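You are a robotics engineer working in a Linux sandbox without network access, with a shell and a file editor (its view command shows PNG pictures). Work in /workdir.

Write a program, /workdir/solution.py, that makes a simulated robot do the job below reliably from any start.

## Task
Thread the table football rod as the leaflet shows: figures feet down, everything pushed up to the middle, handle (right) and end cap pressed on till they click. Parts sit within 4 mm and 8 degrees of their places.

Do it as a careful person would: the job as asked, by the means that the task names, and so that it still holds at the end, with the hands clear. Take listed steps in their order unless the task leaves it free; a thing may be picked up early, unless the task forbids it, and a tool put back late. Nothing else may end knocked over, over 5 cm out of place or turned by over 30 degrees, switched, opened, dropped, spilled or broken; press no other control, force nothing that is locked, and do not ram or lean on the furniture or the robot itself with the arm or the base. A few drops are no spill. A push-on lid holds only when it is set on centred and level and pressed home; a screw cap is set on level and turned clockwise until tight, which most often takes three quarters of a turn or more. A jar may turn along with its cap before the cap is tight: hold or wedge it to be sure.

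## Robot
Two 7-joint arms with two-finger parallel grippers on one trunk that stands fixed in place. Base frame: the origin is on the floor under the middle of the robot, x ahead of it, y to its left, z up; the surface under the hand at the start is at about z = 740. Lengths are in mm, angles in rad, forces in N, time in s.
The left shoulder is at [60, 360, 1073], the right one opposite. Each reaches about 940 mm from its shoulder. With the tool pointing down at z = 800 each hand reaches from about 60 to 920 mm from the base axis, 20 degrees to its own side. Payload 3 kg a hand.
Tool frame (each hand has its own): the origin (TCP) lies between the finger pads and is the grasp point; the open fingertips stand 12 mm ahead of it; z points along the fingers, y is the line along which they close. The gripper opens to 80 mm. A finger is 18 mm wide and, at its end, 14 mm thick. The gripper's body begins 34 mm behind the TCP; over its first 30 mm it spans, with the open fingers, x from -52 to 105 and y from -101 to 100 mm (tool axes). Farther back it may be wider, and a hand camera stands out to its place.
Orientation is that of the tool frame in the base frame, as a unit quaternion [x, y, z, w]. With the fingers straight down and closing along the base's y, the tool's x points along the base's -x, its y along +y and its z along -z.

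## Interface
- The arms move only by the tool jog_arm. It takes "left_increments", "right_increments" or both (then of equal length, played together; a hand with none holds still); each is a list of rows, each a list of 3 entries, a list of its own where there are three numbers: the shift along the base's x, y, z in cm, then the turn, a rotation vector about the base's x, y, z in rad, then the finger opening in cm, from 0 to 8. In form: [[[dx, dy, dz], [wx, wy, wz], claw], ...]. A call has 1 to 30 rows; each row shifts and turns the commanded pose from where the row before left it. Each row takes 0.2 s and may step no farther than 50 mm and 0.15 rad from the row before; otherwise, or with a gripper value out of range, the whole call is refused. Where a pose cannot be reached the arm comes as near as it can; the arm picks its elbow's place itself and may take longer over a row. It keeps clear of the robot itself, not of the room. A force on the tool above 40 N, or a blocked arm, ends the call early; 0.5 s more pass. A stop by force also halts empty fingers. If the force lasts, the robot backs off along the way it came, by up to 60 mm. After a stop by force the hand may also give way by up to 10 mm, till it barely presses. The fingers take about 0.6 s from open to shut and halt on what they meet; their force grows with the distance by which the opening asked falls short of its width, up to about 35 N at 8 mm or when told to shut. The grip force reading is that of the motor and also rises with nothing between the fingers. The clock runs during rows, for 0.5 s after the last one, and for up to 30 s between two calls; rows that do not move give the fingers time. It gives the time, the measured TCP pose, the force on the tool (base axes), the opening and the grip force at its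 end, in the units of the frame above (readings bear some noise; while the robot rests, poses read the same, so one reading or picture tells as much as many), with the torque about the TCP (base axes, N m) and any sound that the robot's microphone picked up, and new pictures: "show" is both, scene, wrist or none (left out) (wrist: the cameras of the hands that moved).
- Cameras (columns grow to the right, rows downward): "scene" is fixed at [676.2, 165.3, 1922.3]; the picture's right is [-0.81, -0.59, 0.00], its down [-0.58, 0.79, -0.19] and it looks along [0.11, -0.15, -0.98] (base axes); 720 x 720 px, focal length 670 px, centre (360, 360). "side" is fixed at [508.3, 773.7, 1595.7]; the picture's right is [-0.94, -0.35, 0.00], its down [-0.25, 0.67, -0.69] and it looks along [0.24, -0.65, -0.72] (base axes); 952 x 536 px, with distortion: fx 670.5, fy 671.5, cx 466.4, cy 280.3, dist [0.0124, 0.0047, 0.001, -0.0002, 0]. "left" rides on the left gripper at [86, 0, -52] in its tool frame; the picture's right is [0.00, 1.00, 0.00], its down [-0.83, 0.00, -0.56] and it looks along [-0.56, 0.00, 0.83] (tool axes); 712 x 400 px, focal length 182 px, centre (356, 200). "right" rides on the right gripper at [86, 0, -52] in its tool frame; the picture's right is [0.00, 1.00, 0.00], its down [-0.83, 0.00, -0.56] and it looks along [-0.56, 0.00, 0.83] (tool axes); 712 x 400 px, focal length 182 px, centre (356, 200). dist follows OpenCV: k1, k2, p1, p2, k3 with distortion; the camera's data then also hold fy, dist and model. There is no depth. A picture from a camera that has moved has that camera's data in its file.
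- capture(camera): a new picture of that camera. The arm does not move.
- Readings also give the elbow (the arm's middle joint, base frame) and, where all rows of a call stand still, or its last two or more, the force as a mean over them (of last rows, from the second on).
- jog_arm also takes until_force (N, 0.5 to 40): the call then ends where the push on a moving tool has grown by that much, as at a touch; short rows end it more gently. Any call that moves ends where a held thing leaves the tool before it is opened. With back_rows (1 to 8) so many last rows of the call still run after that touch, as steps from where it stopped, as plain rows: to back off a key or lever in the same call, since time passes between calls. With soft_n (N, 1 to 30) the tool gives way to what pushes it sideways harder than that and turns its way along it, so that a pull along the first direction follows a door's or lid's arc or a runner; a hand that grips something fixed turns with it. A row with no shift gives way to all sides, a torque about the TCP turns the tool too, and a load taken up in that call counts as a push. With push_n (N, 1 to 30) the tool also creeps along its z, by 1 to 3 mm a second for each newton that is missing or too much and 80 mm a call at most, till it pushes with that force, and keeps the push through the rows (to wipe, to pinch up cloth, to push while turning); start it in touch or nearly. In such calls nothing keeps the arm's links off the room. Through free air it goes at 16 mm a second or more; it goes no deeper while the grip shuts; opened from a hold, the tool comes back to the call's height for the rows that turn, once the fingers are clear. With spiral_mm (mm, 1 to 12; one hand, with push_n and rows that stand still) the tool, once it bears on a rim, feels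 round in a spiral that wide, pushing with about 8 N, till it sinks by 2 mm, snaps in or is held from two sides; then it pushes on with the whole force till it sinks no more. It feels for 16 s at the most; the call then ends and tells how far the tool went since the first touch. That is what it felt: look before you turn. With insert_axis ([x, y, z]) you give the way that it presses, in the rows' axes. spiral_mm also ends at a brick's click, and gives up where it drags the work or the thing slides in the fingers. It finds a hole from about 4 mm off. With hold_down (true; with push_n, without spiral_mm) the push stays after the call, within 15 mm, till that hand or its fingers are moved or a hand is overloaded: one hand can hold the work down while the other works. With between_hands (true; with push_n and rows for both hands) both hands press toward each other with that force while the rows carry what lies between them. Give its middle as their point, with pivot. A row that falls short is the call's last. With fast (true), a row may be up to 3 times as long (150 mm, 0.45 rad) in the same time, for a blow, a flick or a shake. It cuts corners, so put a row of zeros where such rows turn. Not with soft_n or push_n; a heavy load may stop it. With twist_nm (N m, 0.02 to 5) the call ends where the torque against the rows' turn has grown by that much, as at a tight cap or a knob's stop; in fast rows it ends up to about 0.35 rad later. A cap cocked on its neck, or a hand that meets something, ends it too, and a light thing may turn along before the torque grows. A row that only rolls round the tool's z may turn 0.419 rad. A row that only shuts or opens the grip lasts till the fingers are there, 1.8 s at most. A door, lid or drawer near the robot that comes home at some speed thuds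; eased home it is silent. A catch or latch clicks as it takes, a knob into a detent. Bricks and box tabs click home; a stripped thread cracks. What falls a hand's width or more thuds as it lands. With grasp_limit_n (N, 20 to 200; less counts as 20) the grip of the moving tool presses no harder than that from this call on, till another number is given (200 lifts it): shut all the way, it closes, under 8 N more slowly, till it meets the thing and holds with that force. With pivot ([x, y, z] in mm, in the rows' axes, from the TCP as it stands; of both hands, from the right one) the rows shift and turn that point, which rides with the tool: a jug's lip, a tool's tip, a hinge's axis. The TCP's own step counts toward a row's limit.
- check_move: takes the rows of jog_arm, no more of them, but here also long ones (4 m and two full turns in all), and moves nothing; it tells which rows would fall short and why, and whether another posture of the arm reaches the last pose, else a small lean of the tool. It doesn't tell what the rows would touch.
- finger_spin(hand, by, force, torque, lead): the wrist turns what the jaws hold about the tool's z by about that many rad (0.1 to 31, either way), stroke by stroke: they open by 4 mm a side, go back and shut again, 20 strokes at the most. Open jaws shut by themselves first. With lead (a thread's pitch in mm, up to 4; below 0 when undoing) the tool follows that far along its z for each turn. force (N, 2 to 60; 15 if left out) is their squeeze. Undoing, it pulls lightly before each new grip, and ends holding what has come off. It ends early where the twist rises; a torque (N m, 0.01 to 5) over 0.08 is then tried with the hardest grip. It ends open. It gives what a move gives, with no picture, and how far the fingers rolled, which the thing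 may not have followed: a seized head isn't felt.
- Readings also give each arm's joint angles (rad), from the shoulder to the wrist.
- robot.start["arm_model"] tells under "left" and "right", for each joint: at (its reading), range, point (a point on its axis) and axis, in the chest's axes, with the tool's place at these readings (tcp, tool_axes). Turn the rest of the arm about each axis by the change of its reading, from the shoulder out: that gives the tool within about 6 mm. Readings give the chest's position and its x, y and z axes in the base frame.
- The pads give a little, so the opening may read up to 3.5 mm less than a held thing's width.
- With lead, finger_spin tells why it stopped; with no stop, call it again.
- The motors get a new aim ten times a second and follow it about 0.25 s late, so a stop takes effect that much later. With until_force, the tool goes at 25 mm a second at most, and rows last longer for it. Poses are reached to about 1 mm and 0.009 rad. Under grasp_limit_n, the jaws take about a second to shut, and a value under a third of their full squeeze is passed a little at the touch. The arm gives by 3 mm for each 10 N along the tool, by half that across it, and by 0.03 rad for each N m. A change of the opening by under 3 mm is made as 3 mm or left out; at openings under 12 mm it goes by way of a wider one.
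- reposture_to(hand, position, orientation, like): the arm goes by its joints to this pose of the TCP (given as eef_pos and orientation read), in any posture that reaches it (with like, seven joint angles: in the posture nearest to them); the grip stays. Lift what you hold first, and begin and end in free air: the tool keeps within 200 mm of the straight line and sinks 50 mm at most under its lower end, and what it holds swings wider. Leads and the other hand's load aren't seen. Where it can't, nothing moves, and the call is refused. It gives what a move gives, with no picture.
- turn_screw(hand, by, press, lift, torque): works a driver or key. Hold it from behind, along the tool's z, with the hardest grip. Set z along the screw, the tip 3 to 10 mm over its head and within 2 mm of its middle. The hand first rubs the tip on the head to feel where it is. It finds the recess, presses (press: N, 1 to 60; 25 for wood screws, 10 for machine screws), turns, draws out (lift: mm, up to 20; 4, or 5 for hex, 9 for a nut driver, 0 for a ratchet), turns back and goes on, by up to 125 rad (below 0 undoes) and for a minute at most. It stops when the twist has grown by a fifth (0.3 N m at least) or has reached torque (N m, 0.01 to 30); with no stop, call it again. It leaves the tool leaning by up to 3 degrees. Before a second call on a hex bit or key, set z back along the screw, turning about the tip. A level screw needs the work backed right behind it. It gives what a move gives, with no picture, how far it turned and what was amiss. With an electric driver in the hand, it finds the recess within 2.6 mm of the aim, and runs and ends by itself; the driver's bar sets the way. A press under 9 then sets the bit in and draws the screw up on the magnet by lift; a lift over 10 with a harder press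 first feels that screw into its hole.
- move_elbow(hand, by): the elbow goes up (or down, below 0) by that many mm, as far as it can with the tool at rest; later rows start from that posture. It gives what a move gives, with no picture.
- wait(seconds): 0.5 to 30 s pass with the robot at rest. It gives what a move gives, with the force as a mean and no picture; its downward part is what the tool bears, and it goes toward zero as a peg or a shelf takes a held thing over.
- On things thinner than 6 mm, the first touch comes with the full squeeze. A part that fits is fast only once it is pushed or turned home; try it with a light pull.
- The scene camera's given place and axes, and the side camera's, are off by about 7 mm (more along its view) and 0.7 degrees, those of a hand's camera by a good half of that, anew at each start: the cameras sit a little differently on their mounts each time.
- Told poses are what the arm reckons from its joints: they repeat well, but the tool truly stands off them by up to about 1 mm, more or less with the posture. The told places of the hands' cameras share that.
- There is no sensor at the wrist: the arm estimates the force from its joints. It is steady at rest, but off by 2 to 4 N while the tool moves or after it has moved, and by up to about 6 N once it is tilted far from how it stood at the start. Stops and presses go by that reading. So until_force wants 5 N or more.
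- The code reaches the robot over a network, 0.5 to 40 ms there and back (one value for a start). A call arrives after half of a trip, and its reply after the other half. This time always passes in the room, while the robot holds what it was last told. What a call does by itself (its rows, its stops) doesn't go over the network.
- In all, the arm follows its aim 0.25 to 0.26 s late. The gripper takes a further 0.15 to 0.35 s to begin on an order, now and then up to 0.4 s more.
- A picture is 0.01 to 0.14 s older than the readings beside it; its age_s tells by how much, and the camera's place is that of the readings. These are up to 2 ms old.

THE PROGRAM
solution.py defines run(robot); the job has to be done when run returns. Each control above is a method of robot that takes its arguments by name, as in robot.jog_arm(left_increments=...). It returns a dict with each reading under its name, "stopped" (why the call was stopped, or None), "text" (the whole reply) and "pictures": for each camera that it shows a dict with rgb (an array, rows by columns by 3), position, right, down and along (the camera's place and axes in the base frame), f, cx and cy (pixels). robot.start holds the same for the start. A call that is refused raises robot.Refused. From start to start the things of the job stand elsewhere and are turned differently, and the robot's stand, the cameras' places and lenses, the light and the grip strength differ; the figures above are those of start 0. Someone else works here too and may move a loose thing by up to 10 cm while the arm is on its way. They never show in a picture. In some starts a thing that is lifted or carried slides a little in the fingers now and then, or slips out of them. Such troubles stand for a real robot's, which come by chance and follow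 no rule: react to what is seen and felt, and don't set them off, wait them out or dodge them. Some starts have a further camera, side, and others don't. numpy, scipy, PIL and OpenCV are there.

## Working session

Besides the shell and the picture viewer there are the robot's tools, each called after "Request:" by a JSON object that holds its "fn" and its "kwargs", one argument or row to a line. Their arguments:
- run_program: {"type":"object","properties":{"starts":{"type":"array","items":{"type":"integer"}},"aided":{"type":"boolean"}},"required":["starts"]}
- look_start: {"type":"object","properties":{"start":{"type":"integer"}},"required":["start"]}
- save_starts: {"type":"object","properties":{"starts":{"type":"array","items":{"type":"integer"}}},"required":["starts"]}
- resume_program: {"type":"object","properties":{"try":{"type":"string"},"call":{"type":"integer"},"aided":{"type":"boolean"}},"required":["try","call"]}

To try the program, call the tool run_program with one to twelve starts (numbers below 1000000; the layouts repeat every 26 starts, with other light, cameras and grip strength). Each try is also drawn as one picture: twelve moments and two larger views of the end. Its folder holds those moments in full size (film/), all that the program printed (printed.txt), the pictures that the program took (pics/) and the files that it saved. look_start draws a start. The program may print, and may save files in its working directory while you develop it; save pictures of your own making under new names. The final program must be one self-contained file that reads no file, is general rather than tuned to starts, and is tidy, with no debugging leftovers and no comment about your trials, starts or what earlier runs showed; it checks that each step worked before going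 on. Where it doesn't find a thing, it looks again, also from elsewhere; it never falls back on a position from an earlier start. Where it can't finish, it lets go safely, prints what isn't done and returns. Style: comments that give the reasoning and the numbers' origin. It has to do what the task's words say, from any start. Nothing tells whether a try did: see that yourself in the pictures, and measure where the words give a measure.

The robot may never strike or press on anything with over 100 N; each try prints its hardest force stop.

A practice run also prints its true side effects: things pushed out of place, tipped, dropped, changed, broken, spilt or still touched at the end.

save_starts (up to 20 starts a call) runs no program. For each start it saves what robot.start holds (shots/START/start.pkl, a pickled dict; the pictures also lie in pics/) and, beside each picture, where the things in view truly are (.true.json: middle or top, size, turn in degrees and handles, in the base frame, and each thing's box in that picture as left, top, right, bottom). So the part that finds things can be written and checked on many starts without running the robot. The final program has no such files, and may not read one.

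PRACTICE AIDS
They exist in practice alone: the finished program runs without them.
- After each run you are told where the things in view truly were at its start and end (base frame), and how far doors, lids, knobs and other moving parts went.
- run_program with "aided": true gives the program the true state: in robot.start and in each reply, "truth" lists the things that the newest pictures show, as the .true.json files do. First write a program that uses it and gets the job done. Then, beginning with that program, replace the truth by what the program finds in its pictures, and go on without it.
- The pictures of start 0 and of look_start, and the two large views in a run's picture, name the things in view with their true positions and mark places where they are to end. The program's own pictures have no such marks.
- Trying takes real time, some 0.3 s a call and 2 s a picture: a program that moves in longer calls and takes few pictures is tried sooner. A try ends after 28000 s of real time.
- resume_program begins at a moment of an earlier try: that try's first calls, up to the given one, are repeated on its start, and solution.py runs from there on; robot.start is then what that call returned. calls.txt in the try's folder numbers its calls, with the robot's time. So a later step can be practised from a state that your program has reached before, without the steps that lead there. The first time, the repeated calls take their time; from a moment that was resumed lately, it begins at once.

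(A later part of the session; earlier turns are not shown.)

View /workdir/v/a.png

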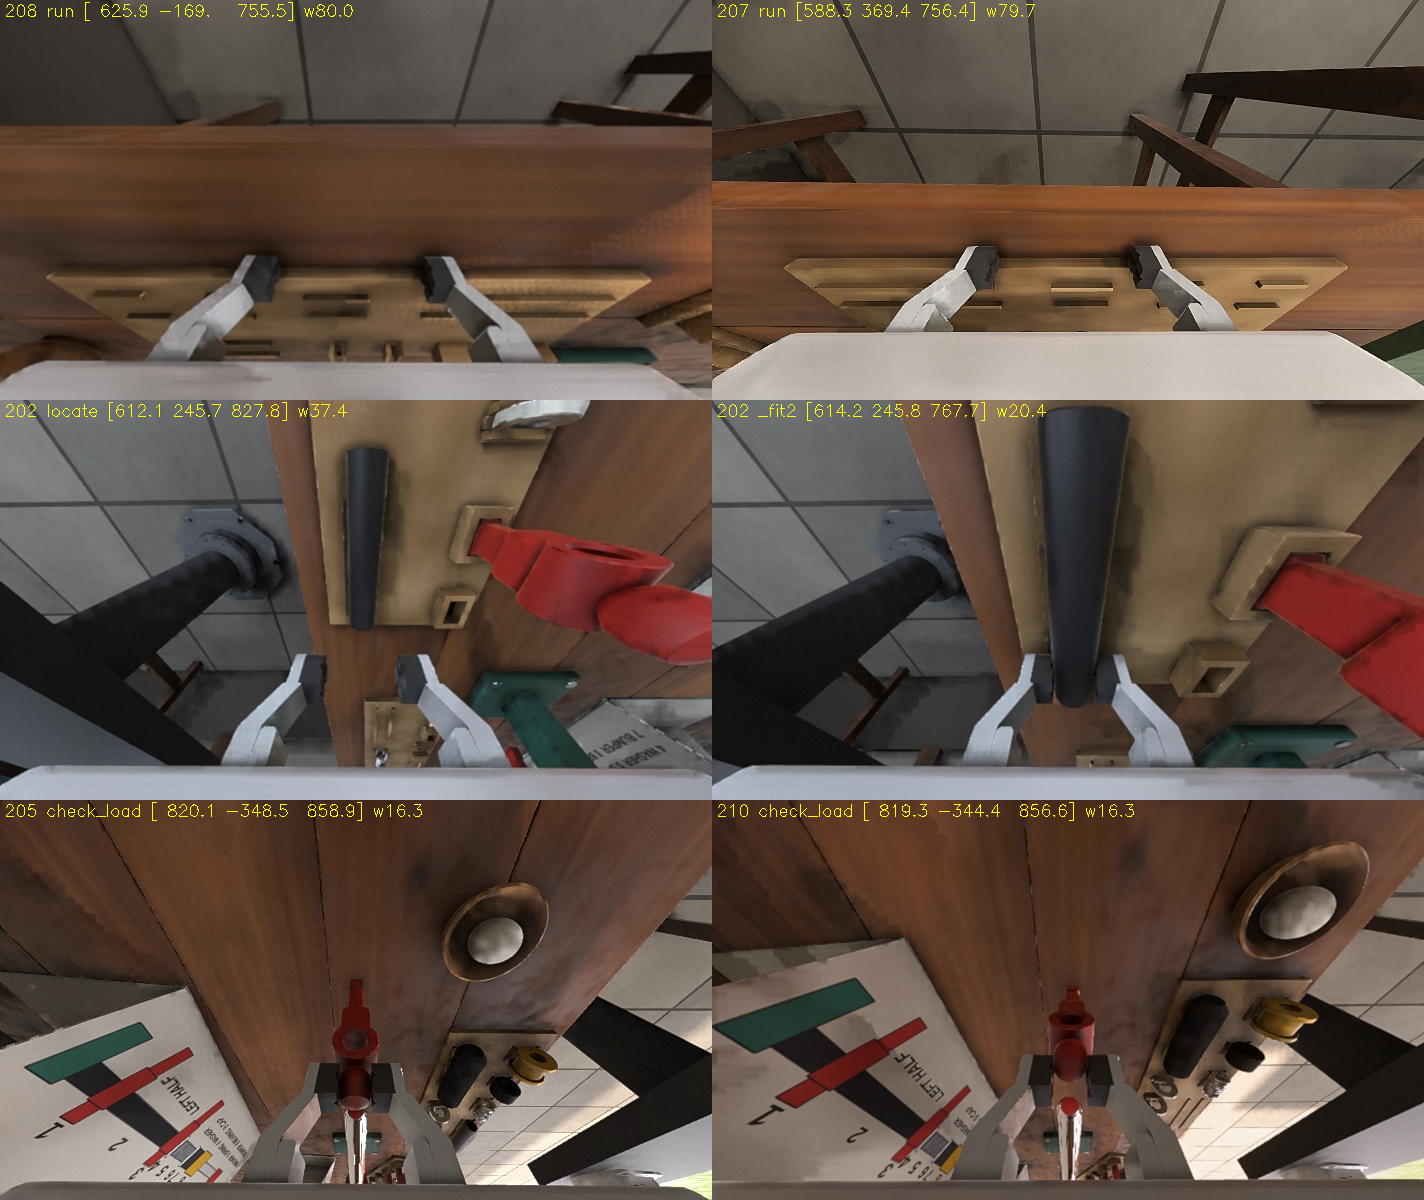

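```bash
cd /workdir && cat mk.sh && wc -l src/*.py && cat src/p1_shapes.py
```

```text
cd /workdir/src; cat p1_*.py p2_*.py p3_*.py p4*.py > ../solution.py; [ "$1" = final ] || cat dev.py >> ../solution.py
   48 src/dev.py
   14 src/dev_skip.py
  175 src/p1_shapes.py
  207 src/p2_vision.py
  175 src/p3_hand.py
  402 src/p4_job.py
 1021 total
"""Threads the table football rod as the leaflet shows: right half first, then the left.

Each hand serves its own half. It finds the stand, the rod and the parts' board with its own
camera, feels for the rod's tip, and then takes one part after the other: look, grip, look at
the part in the fingers, thread, push home. Lengths are in mm, forces in N.
"""
from collections import namedtuple

import cv2
import numpy as np
from scipy.ndimage import map_coordinates
from scipy.spatial import ConvexHull
from scipy.spatial.transform import Rotation


class Trouble(Exception):
    """A step did not work."""


class Slipped(Trouble):
    """The part has left the fingers."""


# ---------------------------------------------------------------- geometry

X, Y, UP = np.eye(3)


def unit(vector):
    return vector / np.linalg.norm(vector)


def level(vector):
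    return vector * [1, 1, 0]


def turn(axis, degrees):
    return Rotation.from_rotvec(np.radians(degrees) * np.asarray(axis)).as_matrix()


def turn_between(first, second):
    """The rotation vector (base axes) that takes one set of axes to the other."""
    return Rotation.from_matrix(second @ first.T).as_rotvec()


def upright(direction):
    """Axes (as columns) with x level along the direction and z up."""
    x = unit(level(direction))
    return np.column_stack([x, np.cross(UP, x), UP])


def downward(direction, pitch=0):
    """Tool axes with the fingers down and the camera on the side of the direction.

    A positive pitch lowers the camera's side of the hand.
    """
    return upright(direction) * [1, -1, -1] @ turn(Y, -pitch)


class Pose(namedtuple('Pose', 'at axes')):
    """A frame: its origin, and its axes as columns."""

    def place(self, points):
        return np.asarray(points) @ self.axes.T + self.at

    def local(self, points):
        return (np.asarray(points) - self.at) @ self.axes

    def times(self, inner):
        return Pose(self.place(inner.at), self.axes @ inner.axes)

    def inverse(self):
        return Pose(-self.at @ self.axes, self.axes.T)

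    def shifted(self, shift):
        return Pose(self.at + shift, self.axes)

    def slid(self, change):
        """Moved over the table by (x, y, degrees)."""
        return Pose(self.at + [change[0], change[1], 0], turn(UP, change[2]) @ self.axes)

    def towards(self, other, share):
        swing = Rotation.from_rotvec(share * turn_between(self.axes, other.axes)).as_matrix()
        return Pose(self.at + share * (other.at - self.at), swing @ self.axes)

    def at_height(self, height):
        return Pose(level(self.at) + height * UP, self.axes)

    def back(self, distance):
        """A tool drawn back along its fingers."""
        return self.shifted(-distance * self.axes[:, 2])


def climb(score, scales, start=None):
    """Maximise by pattern search, with steps from the given scales down to a sixteenth."""
    steps = np.diag(np.array(scales, float))
    best = np.zeros(len(steps)) if start is None else np.array(start, float)
    top = score(best)
    for _ in range(5):
        for _ in range(15):
            before = best
            for step in [*steps, *-steps, None]:
                trial = 2 * best - before if step is None else best + step
                value = score(trial)
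                if value > top:
                    best, top = trial, value
            if best is before:
                break
        steps = steps / 2
    return best, top


def grid(*ranges):
    return np.stack(np.meshgrid(*ranges), -1).reshape(-1, len(ranges))


# ---------------------------------------------------------------- the things of the job
# Sizes are those of the things themselves, measured in pictures and between the fingers.
# A shape is a list of convex solids, each given by its corners.

def lathe(*profile):
    """A solid of revolution about x, from (x, radius) pairs."""
    angles = np.linspace(0, 2 * np.pi, 20, endpoint=False)
    return np.array([(x, r * np.cos(a), r * np.sin(a)) for x, r in profile for a in angles])


def box(xs, ys, zs):
    return grid(xs, ys, zs).astype(float)


# A part's frame lies in the middle of its bore, x along the bore and away from the rod's
# middle, z towards a figure's head. "hold" is where along x the pads take it.
Kind = namedtuple('Kind', 'name colour length width hold shape')

HEAD = 22       # middle of a figure's head above its bore
FOOT = 72       # a figure's sole below its bore
FIGURE = Kind('figure', 'red', 24, 26, 0, [
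    lathe((-12, 13), (12, 13)),
    lathe((-9.5, 3), (-6, 7.5), (0, 9.5), (6, 7.5), (9.5, 3)) + HEAD * UP,
    box((-11, 11), (-10, 10), (-32, 0)),
    box((-8.5, 8.5), (-6, 6), (-60, -32)),
    box((-9.5, 9.5), (-7, 7), (-FOOT, -60))])
# Held near its inner end, the tube goes on far enough to guide itself before the hand has to.
TUBE = Kind('tube', 'black', 116, 21, -35, [lathe((-58, 10.5), (58, 10.5))])
WASHER = Kind('washer', 'white', 5, 31, 0, [lathe((-2.5, 15.5), (2.5, 15.5))])
SPRING = Kind('spring', 'steel', 40, 21, 0, [lathe((-20, 10.5), (20, 10.5))])
BUMPER = Kind('bumper', 'black', 22, 29, 0, [lathe((-11, 14.5), (11, 14.5))])
# The pads barely fit between the bearing's flanges, so they take the outer flange.
BEARING = Kind('bearing', 'yellow', 30, 35, 12, [
    lathe((-15, 17.5), (-10, 17.5)), lathe((-10, 13), (10, 13)), lathe((10, 17.5), (15, 17.5))])
HANDLE = Kind('handle', 'black', 110, 31, 0, [lathe((-55, 15.5), (45, 16), (55, 11))])
CAP = Kind('cap', 'red', 29, 23.3, 5, [lathe((-14.5, 11.7), (10.5, 11.7), (14.5, 9))])
BORE = 14.8
DEPTH = {'handle': 65, 'cap': 20}     # how far the rod goes into the two closed parts

TABLE = 740
BOARD_TOP = TABLE + 8
# A board's frame lies in its middle, on its top, x along it and away from the rod's middle.
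BOARD_HALF = np.array([173.5, 66])
BOARD = [box((-173.5, 173.5), (-66, 66), (-8, 0))]
# The leaflet's order from the middle outward, with each part's cradle: along the board, and
# across it towards the rod. The handle or the cap follows, from the last cradle.
ORDER = [(FIGURE, -150.5, 39), (TUBE, -105.5, -37), (FIGURE, -90.5, 39), (WASHER, -35.5, 39),
         (SPRING, 9.5, -37), (WASHER, 11.5, 39), (BUMPER, 77.5, -37), (BEARING, 139.5, -37)]
LAST_CRADLE = (109.5, 39)

# The stand's frame lies on the table under the rod's middle, x along the rod.
ROD_HEIGHT = 114.5
ROD_RADIUS = 7
ROD_HALF = 400
COLLAR = 58     # from the middle to the face that the first figure rests on
HALF_ROD = [lathe((COLLAR, ROD_RADIUS), (ROD_HALF, ROD_RADIUS))]
STAND = [box((-50, 50), (-55, 55), (0, 8)), box((-18, 18), (-14, 14), (8, 97)),
         box((-26, 26), (-28, 28), (97, 131))]
```

```bash
cd /workdir && cat src/p2_vision.py
```

```text
# ---------------------------------------------------------------- seeing

class View:
    """A hand camera's picture, with one map per colour: +1 where it is, -1 where it is not."""

    def __init__(self, picture, position, cast):
        self.position = position
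        self.axes = np.array([picture['right'], picture['down'], picture['along']])
        self.focal = picture['f']
        self.middle = np.array([picture['cx'], picture['cy']])
        self.size = np.array(picture['rgb'].shape[1::-1])
        # Log ratios of the channels hardly change with the light. Less the camera's cast they
        # are about (0, 0) for grey, (.37, .31) for the table and (.22, .36) for a board.
        light, warm, yellow = self.split(picture['rgb'])
        warm, yellow = warm - cast[0], yellow - cast[1]
        self.channels = light, 2 * warm, 2 * yellow
        grey = (.33 - abs(warm) - abs(yellow)) / .15
        maps = {'red': (warm - yellow - .27) / .12,
                'yellow': np.minimum((yellow - warm - .3) / .12, warm / .1 + 1),
                'green': (-warm - .2) / .1}
        wood = (np.max([grey, *maps.values()], axis=0) < -.5).astype(np.float32)
        # A grey thing is black or white by comparison with the wood round it.
        share = cv2.blur(wood, (81, 81))
        shade = light - (cv2.blur(light * wood, (81, 81)) + .01 * light.mean()) / (share + .01)
        rough = np.sqrt(cv2.blur((light - cv2.blur(light, (5, 5))) ** 2, (3, 3)))
        maps['black'] = np.minimum(grey + .5, (.25 - shade) / .2)
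        maps['white'] = np.minimum(grey + .5, shade / .2 + .5)
        maps['steel'] = np.minimum(cv2.blur(np.clip(grey, -1, 1), (5, 5)) + .8, rough / .04 - 1.5)
        self.maps = {name: np.clip(values, -1, 1) for name, values in maps.items()}
        # A board is yellower than the table, which is most of the wood in a wide view.
        tan = cv2.GaussianBlur(yellow - 1.2 * warm, (0, 0), .8)
        table = np.percentile(tan[wood > 0], 30) if wood.any() else 0
        self.maps['board'] = np.clip((tan - table - .12) / .06, -1, 1) * wood

    @staticmethod
    def split(rgb):
        logs = np.log(cv2.GaussianBlur(rgb.astype(np.float32), (0, 0), .6) + 6)
        return logs[..., 1], logs[..., 0] - logs[..., 1], logs[..., 1] - logs[..., 2]

    def project(self, points):
        seen = (points - self.position) @ self.axes.T
        return self.middle + self.focal * seen[..., :2] / np.maximum(seen[..., 2:], 5)

    def on_plane(self, pixel, height):
        """The point at this height that the pixel shows."""
        ray = np.append((pixel - self.middle) / self.focal, 1) @ self.axes
        return self.position + ray * (height - self.position[2]) / min(ray[2], -1e-3)

    @staticmethod
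    def sample(image, pixels):
        return map_coordinates(image, [pixels[..., 1] - .5, pixels[..., 0] - .5], order=1)

    def cover(self, shape, pose, colour):
        """The colour's sum over the shape's silhouette, and that silhouette's area in pixels."""
        solids = [self.project(pose.place(solid)) for solid in shape]
        corners = np.vstack(solids)
        low = np.clip(np.floor(corners.min(0)).astype(int), 0, self.size - 1)
        high = np.clip(np.ceil(corners.max(0)).astype(int), low + 1, self.size)
        mask = np.zeros((high - low)[::-1] * 4, np.uint8)      # four times finer than the pixels
        for solid in solids:
            outline = cv2.convexHull(np.round((solid - low) * 64 - 8).astype(np.int32))
            cv2.fillConvexPoly(mask, outline, 255, cv2.LINE_8, 4)
        mask = cv2.resize(mask, tuple(high - low), interpolation=cv2.INTER_AREA) / np.float32(255)
        return (mask * self.maps[colour][low[1]:high[1], low[0]:high[0]]).sum(), mask.sum() + 1e-3

    def outline(self, shape, pose):
        """How sharply the picture changes across the solids' outlines, from 0 to 1."""
        points, normals, lengths = [], [], []
        for solid in shape:
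            corners = cv2.convexHull(self.project(pose.place(solid)).astype(np.float32))[:, 0]
            sides = np.roll(corners, -1, 0) - corners
            length = np.linalg.norm(sides, axis=1) + 1e-6
            count = np.clip(np.ceil(length / 3), 1, 40).astype(int)
            side = np.repeat(np.arange(len(sides)), count)
            share = (np.arange(len(side)) - (np.cumsum(count) - count)[side] + .5) / count[side]
            points.append(corners[side] + share[:, None] * sides[side])
            normals.append((sides[:, ::-1] * [1, -1] / length[:, None])[side])
            lengths.append((length / count)[side])
        points, normals = np.vstack(points), np.vstack(normals)
        pairs = np.stack([points + normals, points - normals])
        inside = ((pairs > 1) & (pairs < self.size - 1)).all(axis=(0, 2))
        step = np.linalg.norm([np.diff(self.sample(c, pairs), axis=0)[0] for c in self.channels], axis=0)
        return np.average(inside * step / (step + .3), weights=np.concatenate(lengths))


def camera_cast(picture):
    """The colour cast, read off the gripper's grey body in the picture's last rows."""
    return [np.median(channel[-8:, 200:-200]) for channel in View.split(picture['rgb'])[1:]]


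def camera_mount(picture, tool, opening):
    """Where the camera truly sits in the tool's frame; its told place is several mm off.

    The dark pads meet the bright fingers along known edges: 9 mm behind the pad's face, from
    z = -3.5 to 12 and x = -9 to 9. The right place is the one that lays these on their picture.
    """
    view = View(picture, np.array(picture['position']), (0, 0))
    share = np.linspace(.12, .88, 12)[:, None]
    edge = np.vstack([[9, 0, 12] - share * [0, 0, 15.5], [9, 0, -3.5] - share * [18, 0, 0]])

    def brightness(errors, depth):
        points = np.vstack([edge + side * (opening / 2 + depth) * Y for side in (-1, 1)])
        return view.sample(view.channels[0], view.project(tool.place(points) - errors[:, None]))

    best = np.zeros(3)
    for reach, step, across in (14, 1, 1), (1.6, .4, .7), (.4, .1, .7):
        # The error is larger along the view, where it also shows less.
        errors = best + grid(*[np.arange(-reach, reach + step / 2, step)] * 3) * [1, 1, 1.7] @ view.axes
        contrast = brightness(errors, 9 + across) - brightness(errors, 9 - across)
        best = errors[np.clip(contrast, -.2, .8).mean(1).argmax()]
    return tool.local(view.position + best)


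def find_stand(view):
    """The stand's pose with x to the left, or None. It is the green thing of the right shape."""
    _, _, stats, middles = cv2.connectedComponentsWithStats((view.maps['green'] > 0).astype(np.uint8))
    best, top = None, .5
    for index in 1 + np.argsort(-stats[1:, cv2.CC_STAT_AREA])[:4]:
        guess = Pose(view.on_plane(middles[index], TABLE + 60) - 60 * UP, upright(Y))
        change, _ = climb(lambda c: view.cover(STAND, guess.slid(c), 'green')[0], (12, 12, 8))
        total, area = view.cover(STAND, guess.slid(change), 'green')
        match = total / max(area, stats[index, cv2.CC_STAT_AREA], 500)
        if match > top:
            best, top = guess.slid(change), match
    return best


def find_rod(view, stand):
    """The rod's frame with x to the left, or None: a sharp, shiny line through the stand's head."""
    shape = HALF_ROD + [-HALF_ROD[0]]
    guess = stand.shifted(ROD_HEIGHT * UP)

    def score(change):
        pose = guess.slid([change[0], 0, change[1]])
        total, area = view.cover(shape, pose, 'steel')
        return view.outline(shape, pose) + .2 * total / area

    start = max(grid((-6., 0, 6), np.arange(-25, 25, .7)), key=score)
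    change, top = climb(score, (2, .3), start)
    return guess.slid([change[0], 0, change[1]]) if top > .4 else None


def find_board(view, rod):
    """The pose of the board on the rod frame's side of the stand, or None."""
    cell, best, top = 4, None, 0
    steps = np.arange(-400, 400, cell)
    points = np.stack([*np.meshgrid(steps, steps), np.zeros((len(steps),) * 2)], -1)
    middle = level(rod.place([200, 0, 0])) - 100 * X + BOARD_TOP * UP
    inner, outer = [tuple((2 * BOARD_HALF + rim).astype(int) // cell) for rim in (0, 30)]
    for degrees in range(-45, 46, 3):
        frame = Pose(middle, turn(UP, degrees) @ upright(rod.axes[:, 0]))
        places = frame.place(points)
        flat = view.sample(view.maps['board'], view.project(places))
        # Board colour inside and table all round, so that two boards in line are kept apart.
        match = (2 * cv2.boxFilter(flat, -1, inner, normalize=False)
                 - cv2.boxFilter(flat, -1, outer, normalize=False))
        match[rod.local(places)[..., 0] < 40] = 0
        if match.max() > top:
            best, top = Pose(places.reshape(-1, 3)[match.argmax()], frame.axes), match.max()
    if best is None:
        return None
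    change, _ = climb(lambda c: view.cover(BOARD, best.slid(c), 'board')[0], (3, 3, 1))
    total, area = view.cover(BOARD, best.slid(change), 'board')
    return best.slid(change) if total > .35 * area else None


def match_part(view, kind, pose):
    """How well a part in this pose explains the picture: (colour share, outline sharpness)."""
    total, area = view.cover(kind.shape, pose, kind.colour)
    return total / area, view.outline(kind.shape, pose)


def fit_resting(view, kind, guess, turning=0):
    """Slide a part's pose over its support until it lies on its picture."""
    area = view.cover(kind.shape, guess, kind.colour)[1]

    def score(change):
        pose = guess.slid(change)
        return view.cover(kind.shape, pose, kind.colour)[0] / area + view.outline(kind.shape, pose)

    return guess.slid(climb(score, (2, 2, turning))[0])


def fit_held(view, kind, tool, guess):
    """A held part's pose. It can only have moved in the pads' plane: two shifts and a turn."""
    facing = np.sign(guess.local(view.position)[0])
    face = facing * kind.length / 2
    shape = list(kind.shape)
    if kind.name not in DEPTH:
        shape += [lathe((face, BORE / 2)), lathe((face, kind.width / 2))]

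    def moved(change):
        swing = turn(tool.axes[:, 1], change[2])
        shift = tool.axes @ [change[0], 0, change[1]]
        return Pose(tool.at + swing @ (guess.at - tool.at) + shift, swing @ guess.axes)

    def score(change):
        # Small moves are likelier, which settles what a single view leaves open.
        return view.outline(shape, moved(change)) - .02 * np.linalg.norm(change / [2, 4, 5])

    starts = grid((-4., 0, 4), np.arange(-4, 10.1, 1.), (-10., -5, 0, 5, 10))
    starts = starts[np.argsort([-score(start) for start in starts])[:3]]
    change, _ = max((climb(score, (1, 1, 2), start) for start in [np.zeros(3), *starts]),
                    key=lambda result: result[1])
    return moved(change), change, view.outline(shape, moved(change))
```

```bash
cd /workdir && cat src/p3_hand.py src/dev.py src/dev_skip.py
```

```text
# ---------------------------------------------------------------- moving

TIPS = 12.4     # fingertips ahead of the TCP
PAD = 9         # half a finger's width


def hand_boxes(opening):
    """The hand as boxes (low corner, high corner) in the tool's frame.

    All but the fingers are 5 mm larger than they are, since they must never touch anything.
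    """
    gap = opening / 2
    boxes = [((-31, -105, -125), (31, 105, -29)),       # body
             ((-57, -27, -100), (110, 27, -29)),        # camera and its counterpart
             ((-60, -60, -260), (60, 60, -125))]        # wrist
    for side in -1, 1:
        for thick, front, rear in (14, TIPS, -8), (26, -8, -34):
            ys = sorted([side * gap, side * (gap + thick)])
            boxes.append(((-PAD, ys[0], rear), (PAD, ys[1], front)))
    return boxes


class Hand:
    """One arm with its gripper and camera."""

    def __init__(self, robot, side):
        self.robot, self.side = robot, side
        self.casts = [camera_cast(robot.start['pictures'][side])]
        self.mount = None
        self.clicked = False
        self.read(robot.start)
        self.aim, self.opening = self.pose, self.width      # what the arm was last told

    def read(self, reply):
        axes = Rotation.from_quat(reply[self.side + '_orientation']).as_matrix()
        self.pose = Pose(np.array(reply[self.side + '_eef_pos']), axes)
        self.force = np.array(reply[self.side + '_contact_force'])
        self.width = reply[self.side + '_gripper_width']
        self.clicked |= any(word in str(reply.get('heard')) for word in ('snap', 'click'))

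    def row(self, start, end, parts=1):
        return [list((end.at - start.at) / 10 / parts), list(turn_between(start.axes, end.axes) / parts),
                float(np.clip(self.opening / 10, 0, 8))]

    def send(self, rows, **options):
        reply = self.robot.jog_arm(**{self.side + '_increments': rows}, **options)
        self.read(reply)
        return reply['stopped']

    def move(self, goal, step=40, rest=0, **options):
        """Go straight to the pose, step mm a row. True if until_force ended the move."""
        while True:
            start = self.aim
            shift = goal.at - start.at
            count = max(np.linalg.norm(shift) / step,
                        np.linalg.norm(turn_between(start.axes, goal.axes)) / .13, 1)
            count = int(np.ceil(count))
            rows = min(count, 26)
            end = start.towards(goal, rows / count)
            last = rows == count
            stopped = self.send([self.row(start, end, rows)] * rows + [self.row(end, end)] * rest * last,
                                **options)
            if not stopped:
                self.aim = end
                if last:
                    return False
            elif 'as much as was asked' in stopped:
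                # The arm's aim is then on the line, as far on as the tool got.
                self.aim = start.towards(goal, (self.pose.at - start.at) @ shift / max(shift @ shift, 1e-6))
                return True
            else:
                self.aim = self.pose
                raise (Slipped if 'left the tool' in stopped else Trouble)(stopped)

    def touch(self, goal, force, step=4):
        """Go towards the pose until something stays in the way. True if something did.

        The force estimate jumps now and then, so a stop counts when a second try gets no farther.
        """
        last = None
        while self.move(goal, step, until_force=force):
            if last is not None and np.linalg.norm(self.pose.at - last) < 1:
                return True
            last = self.pose.at
        return False

    def grip(self, opening, **options):
        self.opening = opening
        self.move(self.aim, rest=2, **options)

    def settle(self):
        """At rest in free air: count further moves from where the tool really is."""
        self.aim = self.pose

    def relax(self):
        """In contact: aim at where the tool really is, so that it stops pushing."""
        self.move(self.pose, step=5)

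    def reaches(self, *poses):
        poses = [self.aim, *poses]
        rows = [self.row(start, end) for start, end in zip(poses, poses[1:])]
        try:
            reply = self.robot.check_move(**{self.side + '_increments': rows})
        except self.robot.Refused:
            return False
        return 'short' not in reply['text']

    def look(self):
        """A picture from the hand at rest. The first must be taken with the fingers open and empty."""
        picture = self.robot.capture(camera=self.side)['pictures'][self.side]
        if self.mount is None:
            self.mount = camera_mount(picture, self.pose, self.width)
        self.casts.append(camera_cast(picture))
        return View(picture, self.pose.place(self.mount), np.median(self.casts, axis=0))


# ---------------------------------------------------------------- what is where

def cloud(shape):
    """Points about 6 mm apart that fill the shape."""
    points = []
    for solid in shape:
        inner = grid(*[np.linspace(low, high, 2 * int((high - low) / 12) + 3)
                       for low, high in zip(solid.min(0), solid.max(0))])
        faces = ConvexHull(solid).equations
        points += [solid, inner[(inner @ faces[:, :3].T + faces[:, 3] < .3).all(1)]]
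    return np.vstack(points)


def clearance(tool, boxes, points):
    """The least distance from boxes that ride on the tool to the points or to the table."""
    lows, highs = np.array(boxes, float).transpose(1, 0, 2)
    up = tool.axes[2]
    least = tool.at[2] + np.minimum(lows * up, highs * up).sum(1).min() - TABLE
    local = tool.local(points)
    local = local[((local > lows.min(0) - 30) & (local < highs.max(0) + 30)).all(1)][:, None]
    if len(local):
        gaps = np.maximum(np.maximum(lows - local, local - highs), 0)
        least = min(least, np.sqrt((gaps ** 2).sum(2).min()))
    return least


class Part:
    def __init__(self, kind, cradle, seat):
        self.kind = kind
        self.cradle = cradle        # its pose on the board
        self.seat = seat            # distance of its inner face from the rod's middle when home
        self.state = 'cradle'       # then 'loose', 'held', 'rod' or 'home'
        self.pose = None
        self.cloud = cloud(kind.shape)


class Room:
    """All that the hands have to keep clear of."""

    def __init__(self):
        self.stand = self.rod = None
        self.halves = []
        self.rod_cloud = cloud([lathe((-ROD_HALF, ROD_RADIUS), (ROD_HALF, ROD_RADIUS)),
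                                lathe((-COLLAR, 11), (COLLAR, 11))])
        self.stand_cloud = cloud(STAND)
        self.board_cloud = grid(*[np.linspace(-half, half, int(half / 4)) for half in BOARD_HALF], [0])

    def obstacles(self, without=None):
        points = [np.zeros((0, 3))]
        if self.rod:
            points += [self.rod.place(self.rod_cloud), self.stand.place(self.stand_cloud)]
        for half in self.halves:
            if half.board:
                points.append(half.board.place(self.board_cloud))
            points += [part.pose.place(part.cloud) for part in half.parts
                       if part.pose and part.state != 'held' and part is not without]
        return np.vstack(points)



# ======== development logging
import pickle, sys, traceback
np.set_printoptions(precision=1, suppress=True, linewidth=200)
_T = {'t': 0, 'n': 0, 'truth': None}
def _f(x):
    if isinstance(x, Part): return x.kind.name
    if isinstance(x, Pose): return f'{x.at} x{np.round(x.axes[:,0]*100).astype(int)} z{np.round(x.axes[:,2]*100).astype(int)}'
    if isinstance(x, (float, np.floating)): return f'{x:.2f}'
    return str(x)
def _out(*a):
    with open('notes.txt', 'a') as f: print(f"[{_T['n']} {_T['t']:.0f}]", *map(_f, a), file=f)
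Half.note = lambda s, *w: _out(s.hand.side[0], *w)
_look = Hand.look
def _look2(s):
    v = _look(s)
    tag = sys._getframe(1).f_code.co_name
    if tag == 'overview': tag = sys._getframe(2).f_code.co_name
    _T['k'] = _T.get('k', -1) + 1
    with open('log.pkl', 'ab') as f:
        pickle.dump(dict(tag=tag, pic=_T['pic'], p=s.pose.at, R=s.pose.axes, w=s.width, hand=s.side, truth=_T['truth'], pos=v.position, cast=np.median(s.casts, axis=0), n=_T['n']), f)
    _out('  pic', _T['k'], tag)
    return v
Hand.look = _look2
class _Spy:
    def __init__(s, r): s.r = r; s.start = r.start; s.Refused = r.Refused
    def __getattr__(s, name):
        def call(**k):
            o = getattr(s.r, name)(**k); _T['n'] += 1; _T['t'] = o.get('time', _T['t'])
            if name == 'capture': _T['pic'] = o['pictures'][k['camera']]; _T['truth'] = o.get('truth')
            st = o.get('stopped')
            if st and 'as much as was asked' not in st or 'heard' in o: _out('  !!', sys._getframe(3).f_code.co_name, st and st[:110], o.get('heard'))
            return o
        return call
def _wrap(name):
    f = getattr(Half, name)
    def g(s, *a, **k):
        try: r = f(s, *a, **k)
        except Trouble as e:
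            _out('  TROUBLE in', name, repr(e)[:120]); raise
        _out(s.hand.side[0], name, 'rod', s.rod and s.rod.at, s.rod and np.degrees(np.arctan2(s.rod.axes[0,0], abs(s.rod.axes[1,0]))), 'board', s.board and s.board.at[:2], s.board and np.degrees(np.arctan2(s.board.axes[0,0], abs(s.board.axes[1,0]))))
        return r
    setattr(Half, name, g)
for _n in ('survey_room', 'survey_board', 'feel_rod'): _wrap(_n)
_run = run
def run(robot):
    _run(_Spy(robot))
_fit = Half.fit
def _fit2(s, part):
    try: _fit(s, part)
    except Trouble as e:
        _out('  SKIP', part, repr(e)[:100]); s.hand.look()
        if s.held:
            if s.hand.width > 5: s.let_go()
            s.held = None
        part.state = 'loose'; part.pose = None
        s.hand.move(s.hand.aim.back(40)); s.survey_board(); s.overview(760, 80 + s.outward * 330, 230)
        t = _T['truth']; k = 8 * (s.outward > 0)
        _out('  TRUTH', [(x['name'][-6:], x['centre'], x['yaw'], x['tilt']) for x in t[k:k + 8]] if len(t) == 16 else t)
        for q in s.parts[s.parts.index(part) + 1:-1]: q.seat -= part.kind.length
Half.fit = _fit2
```

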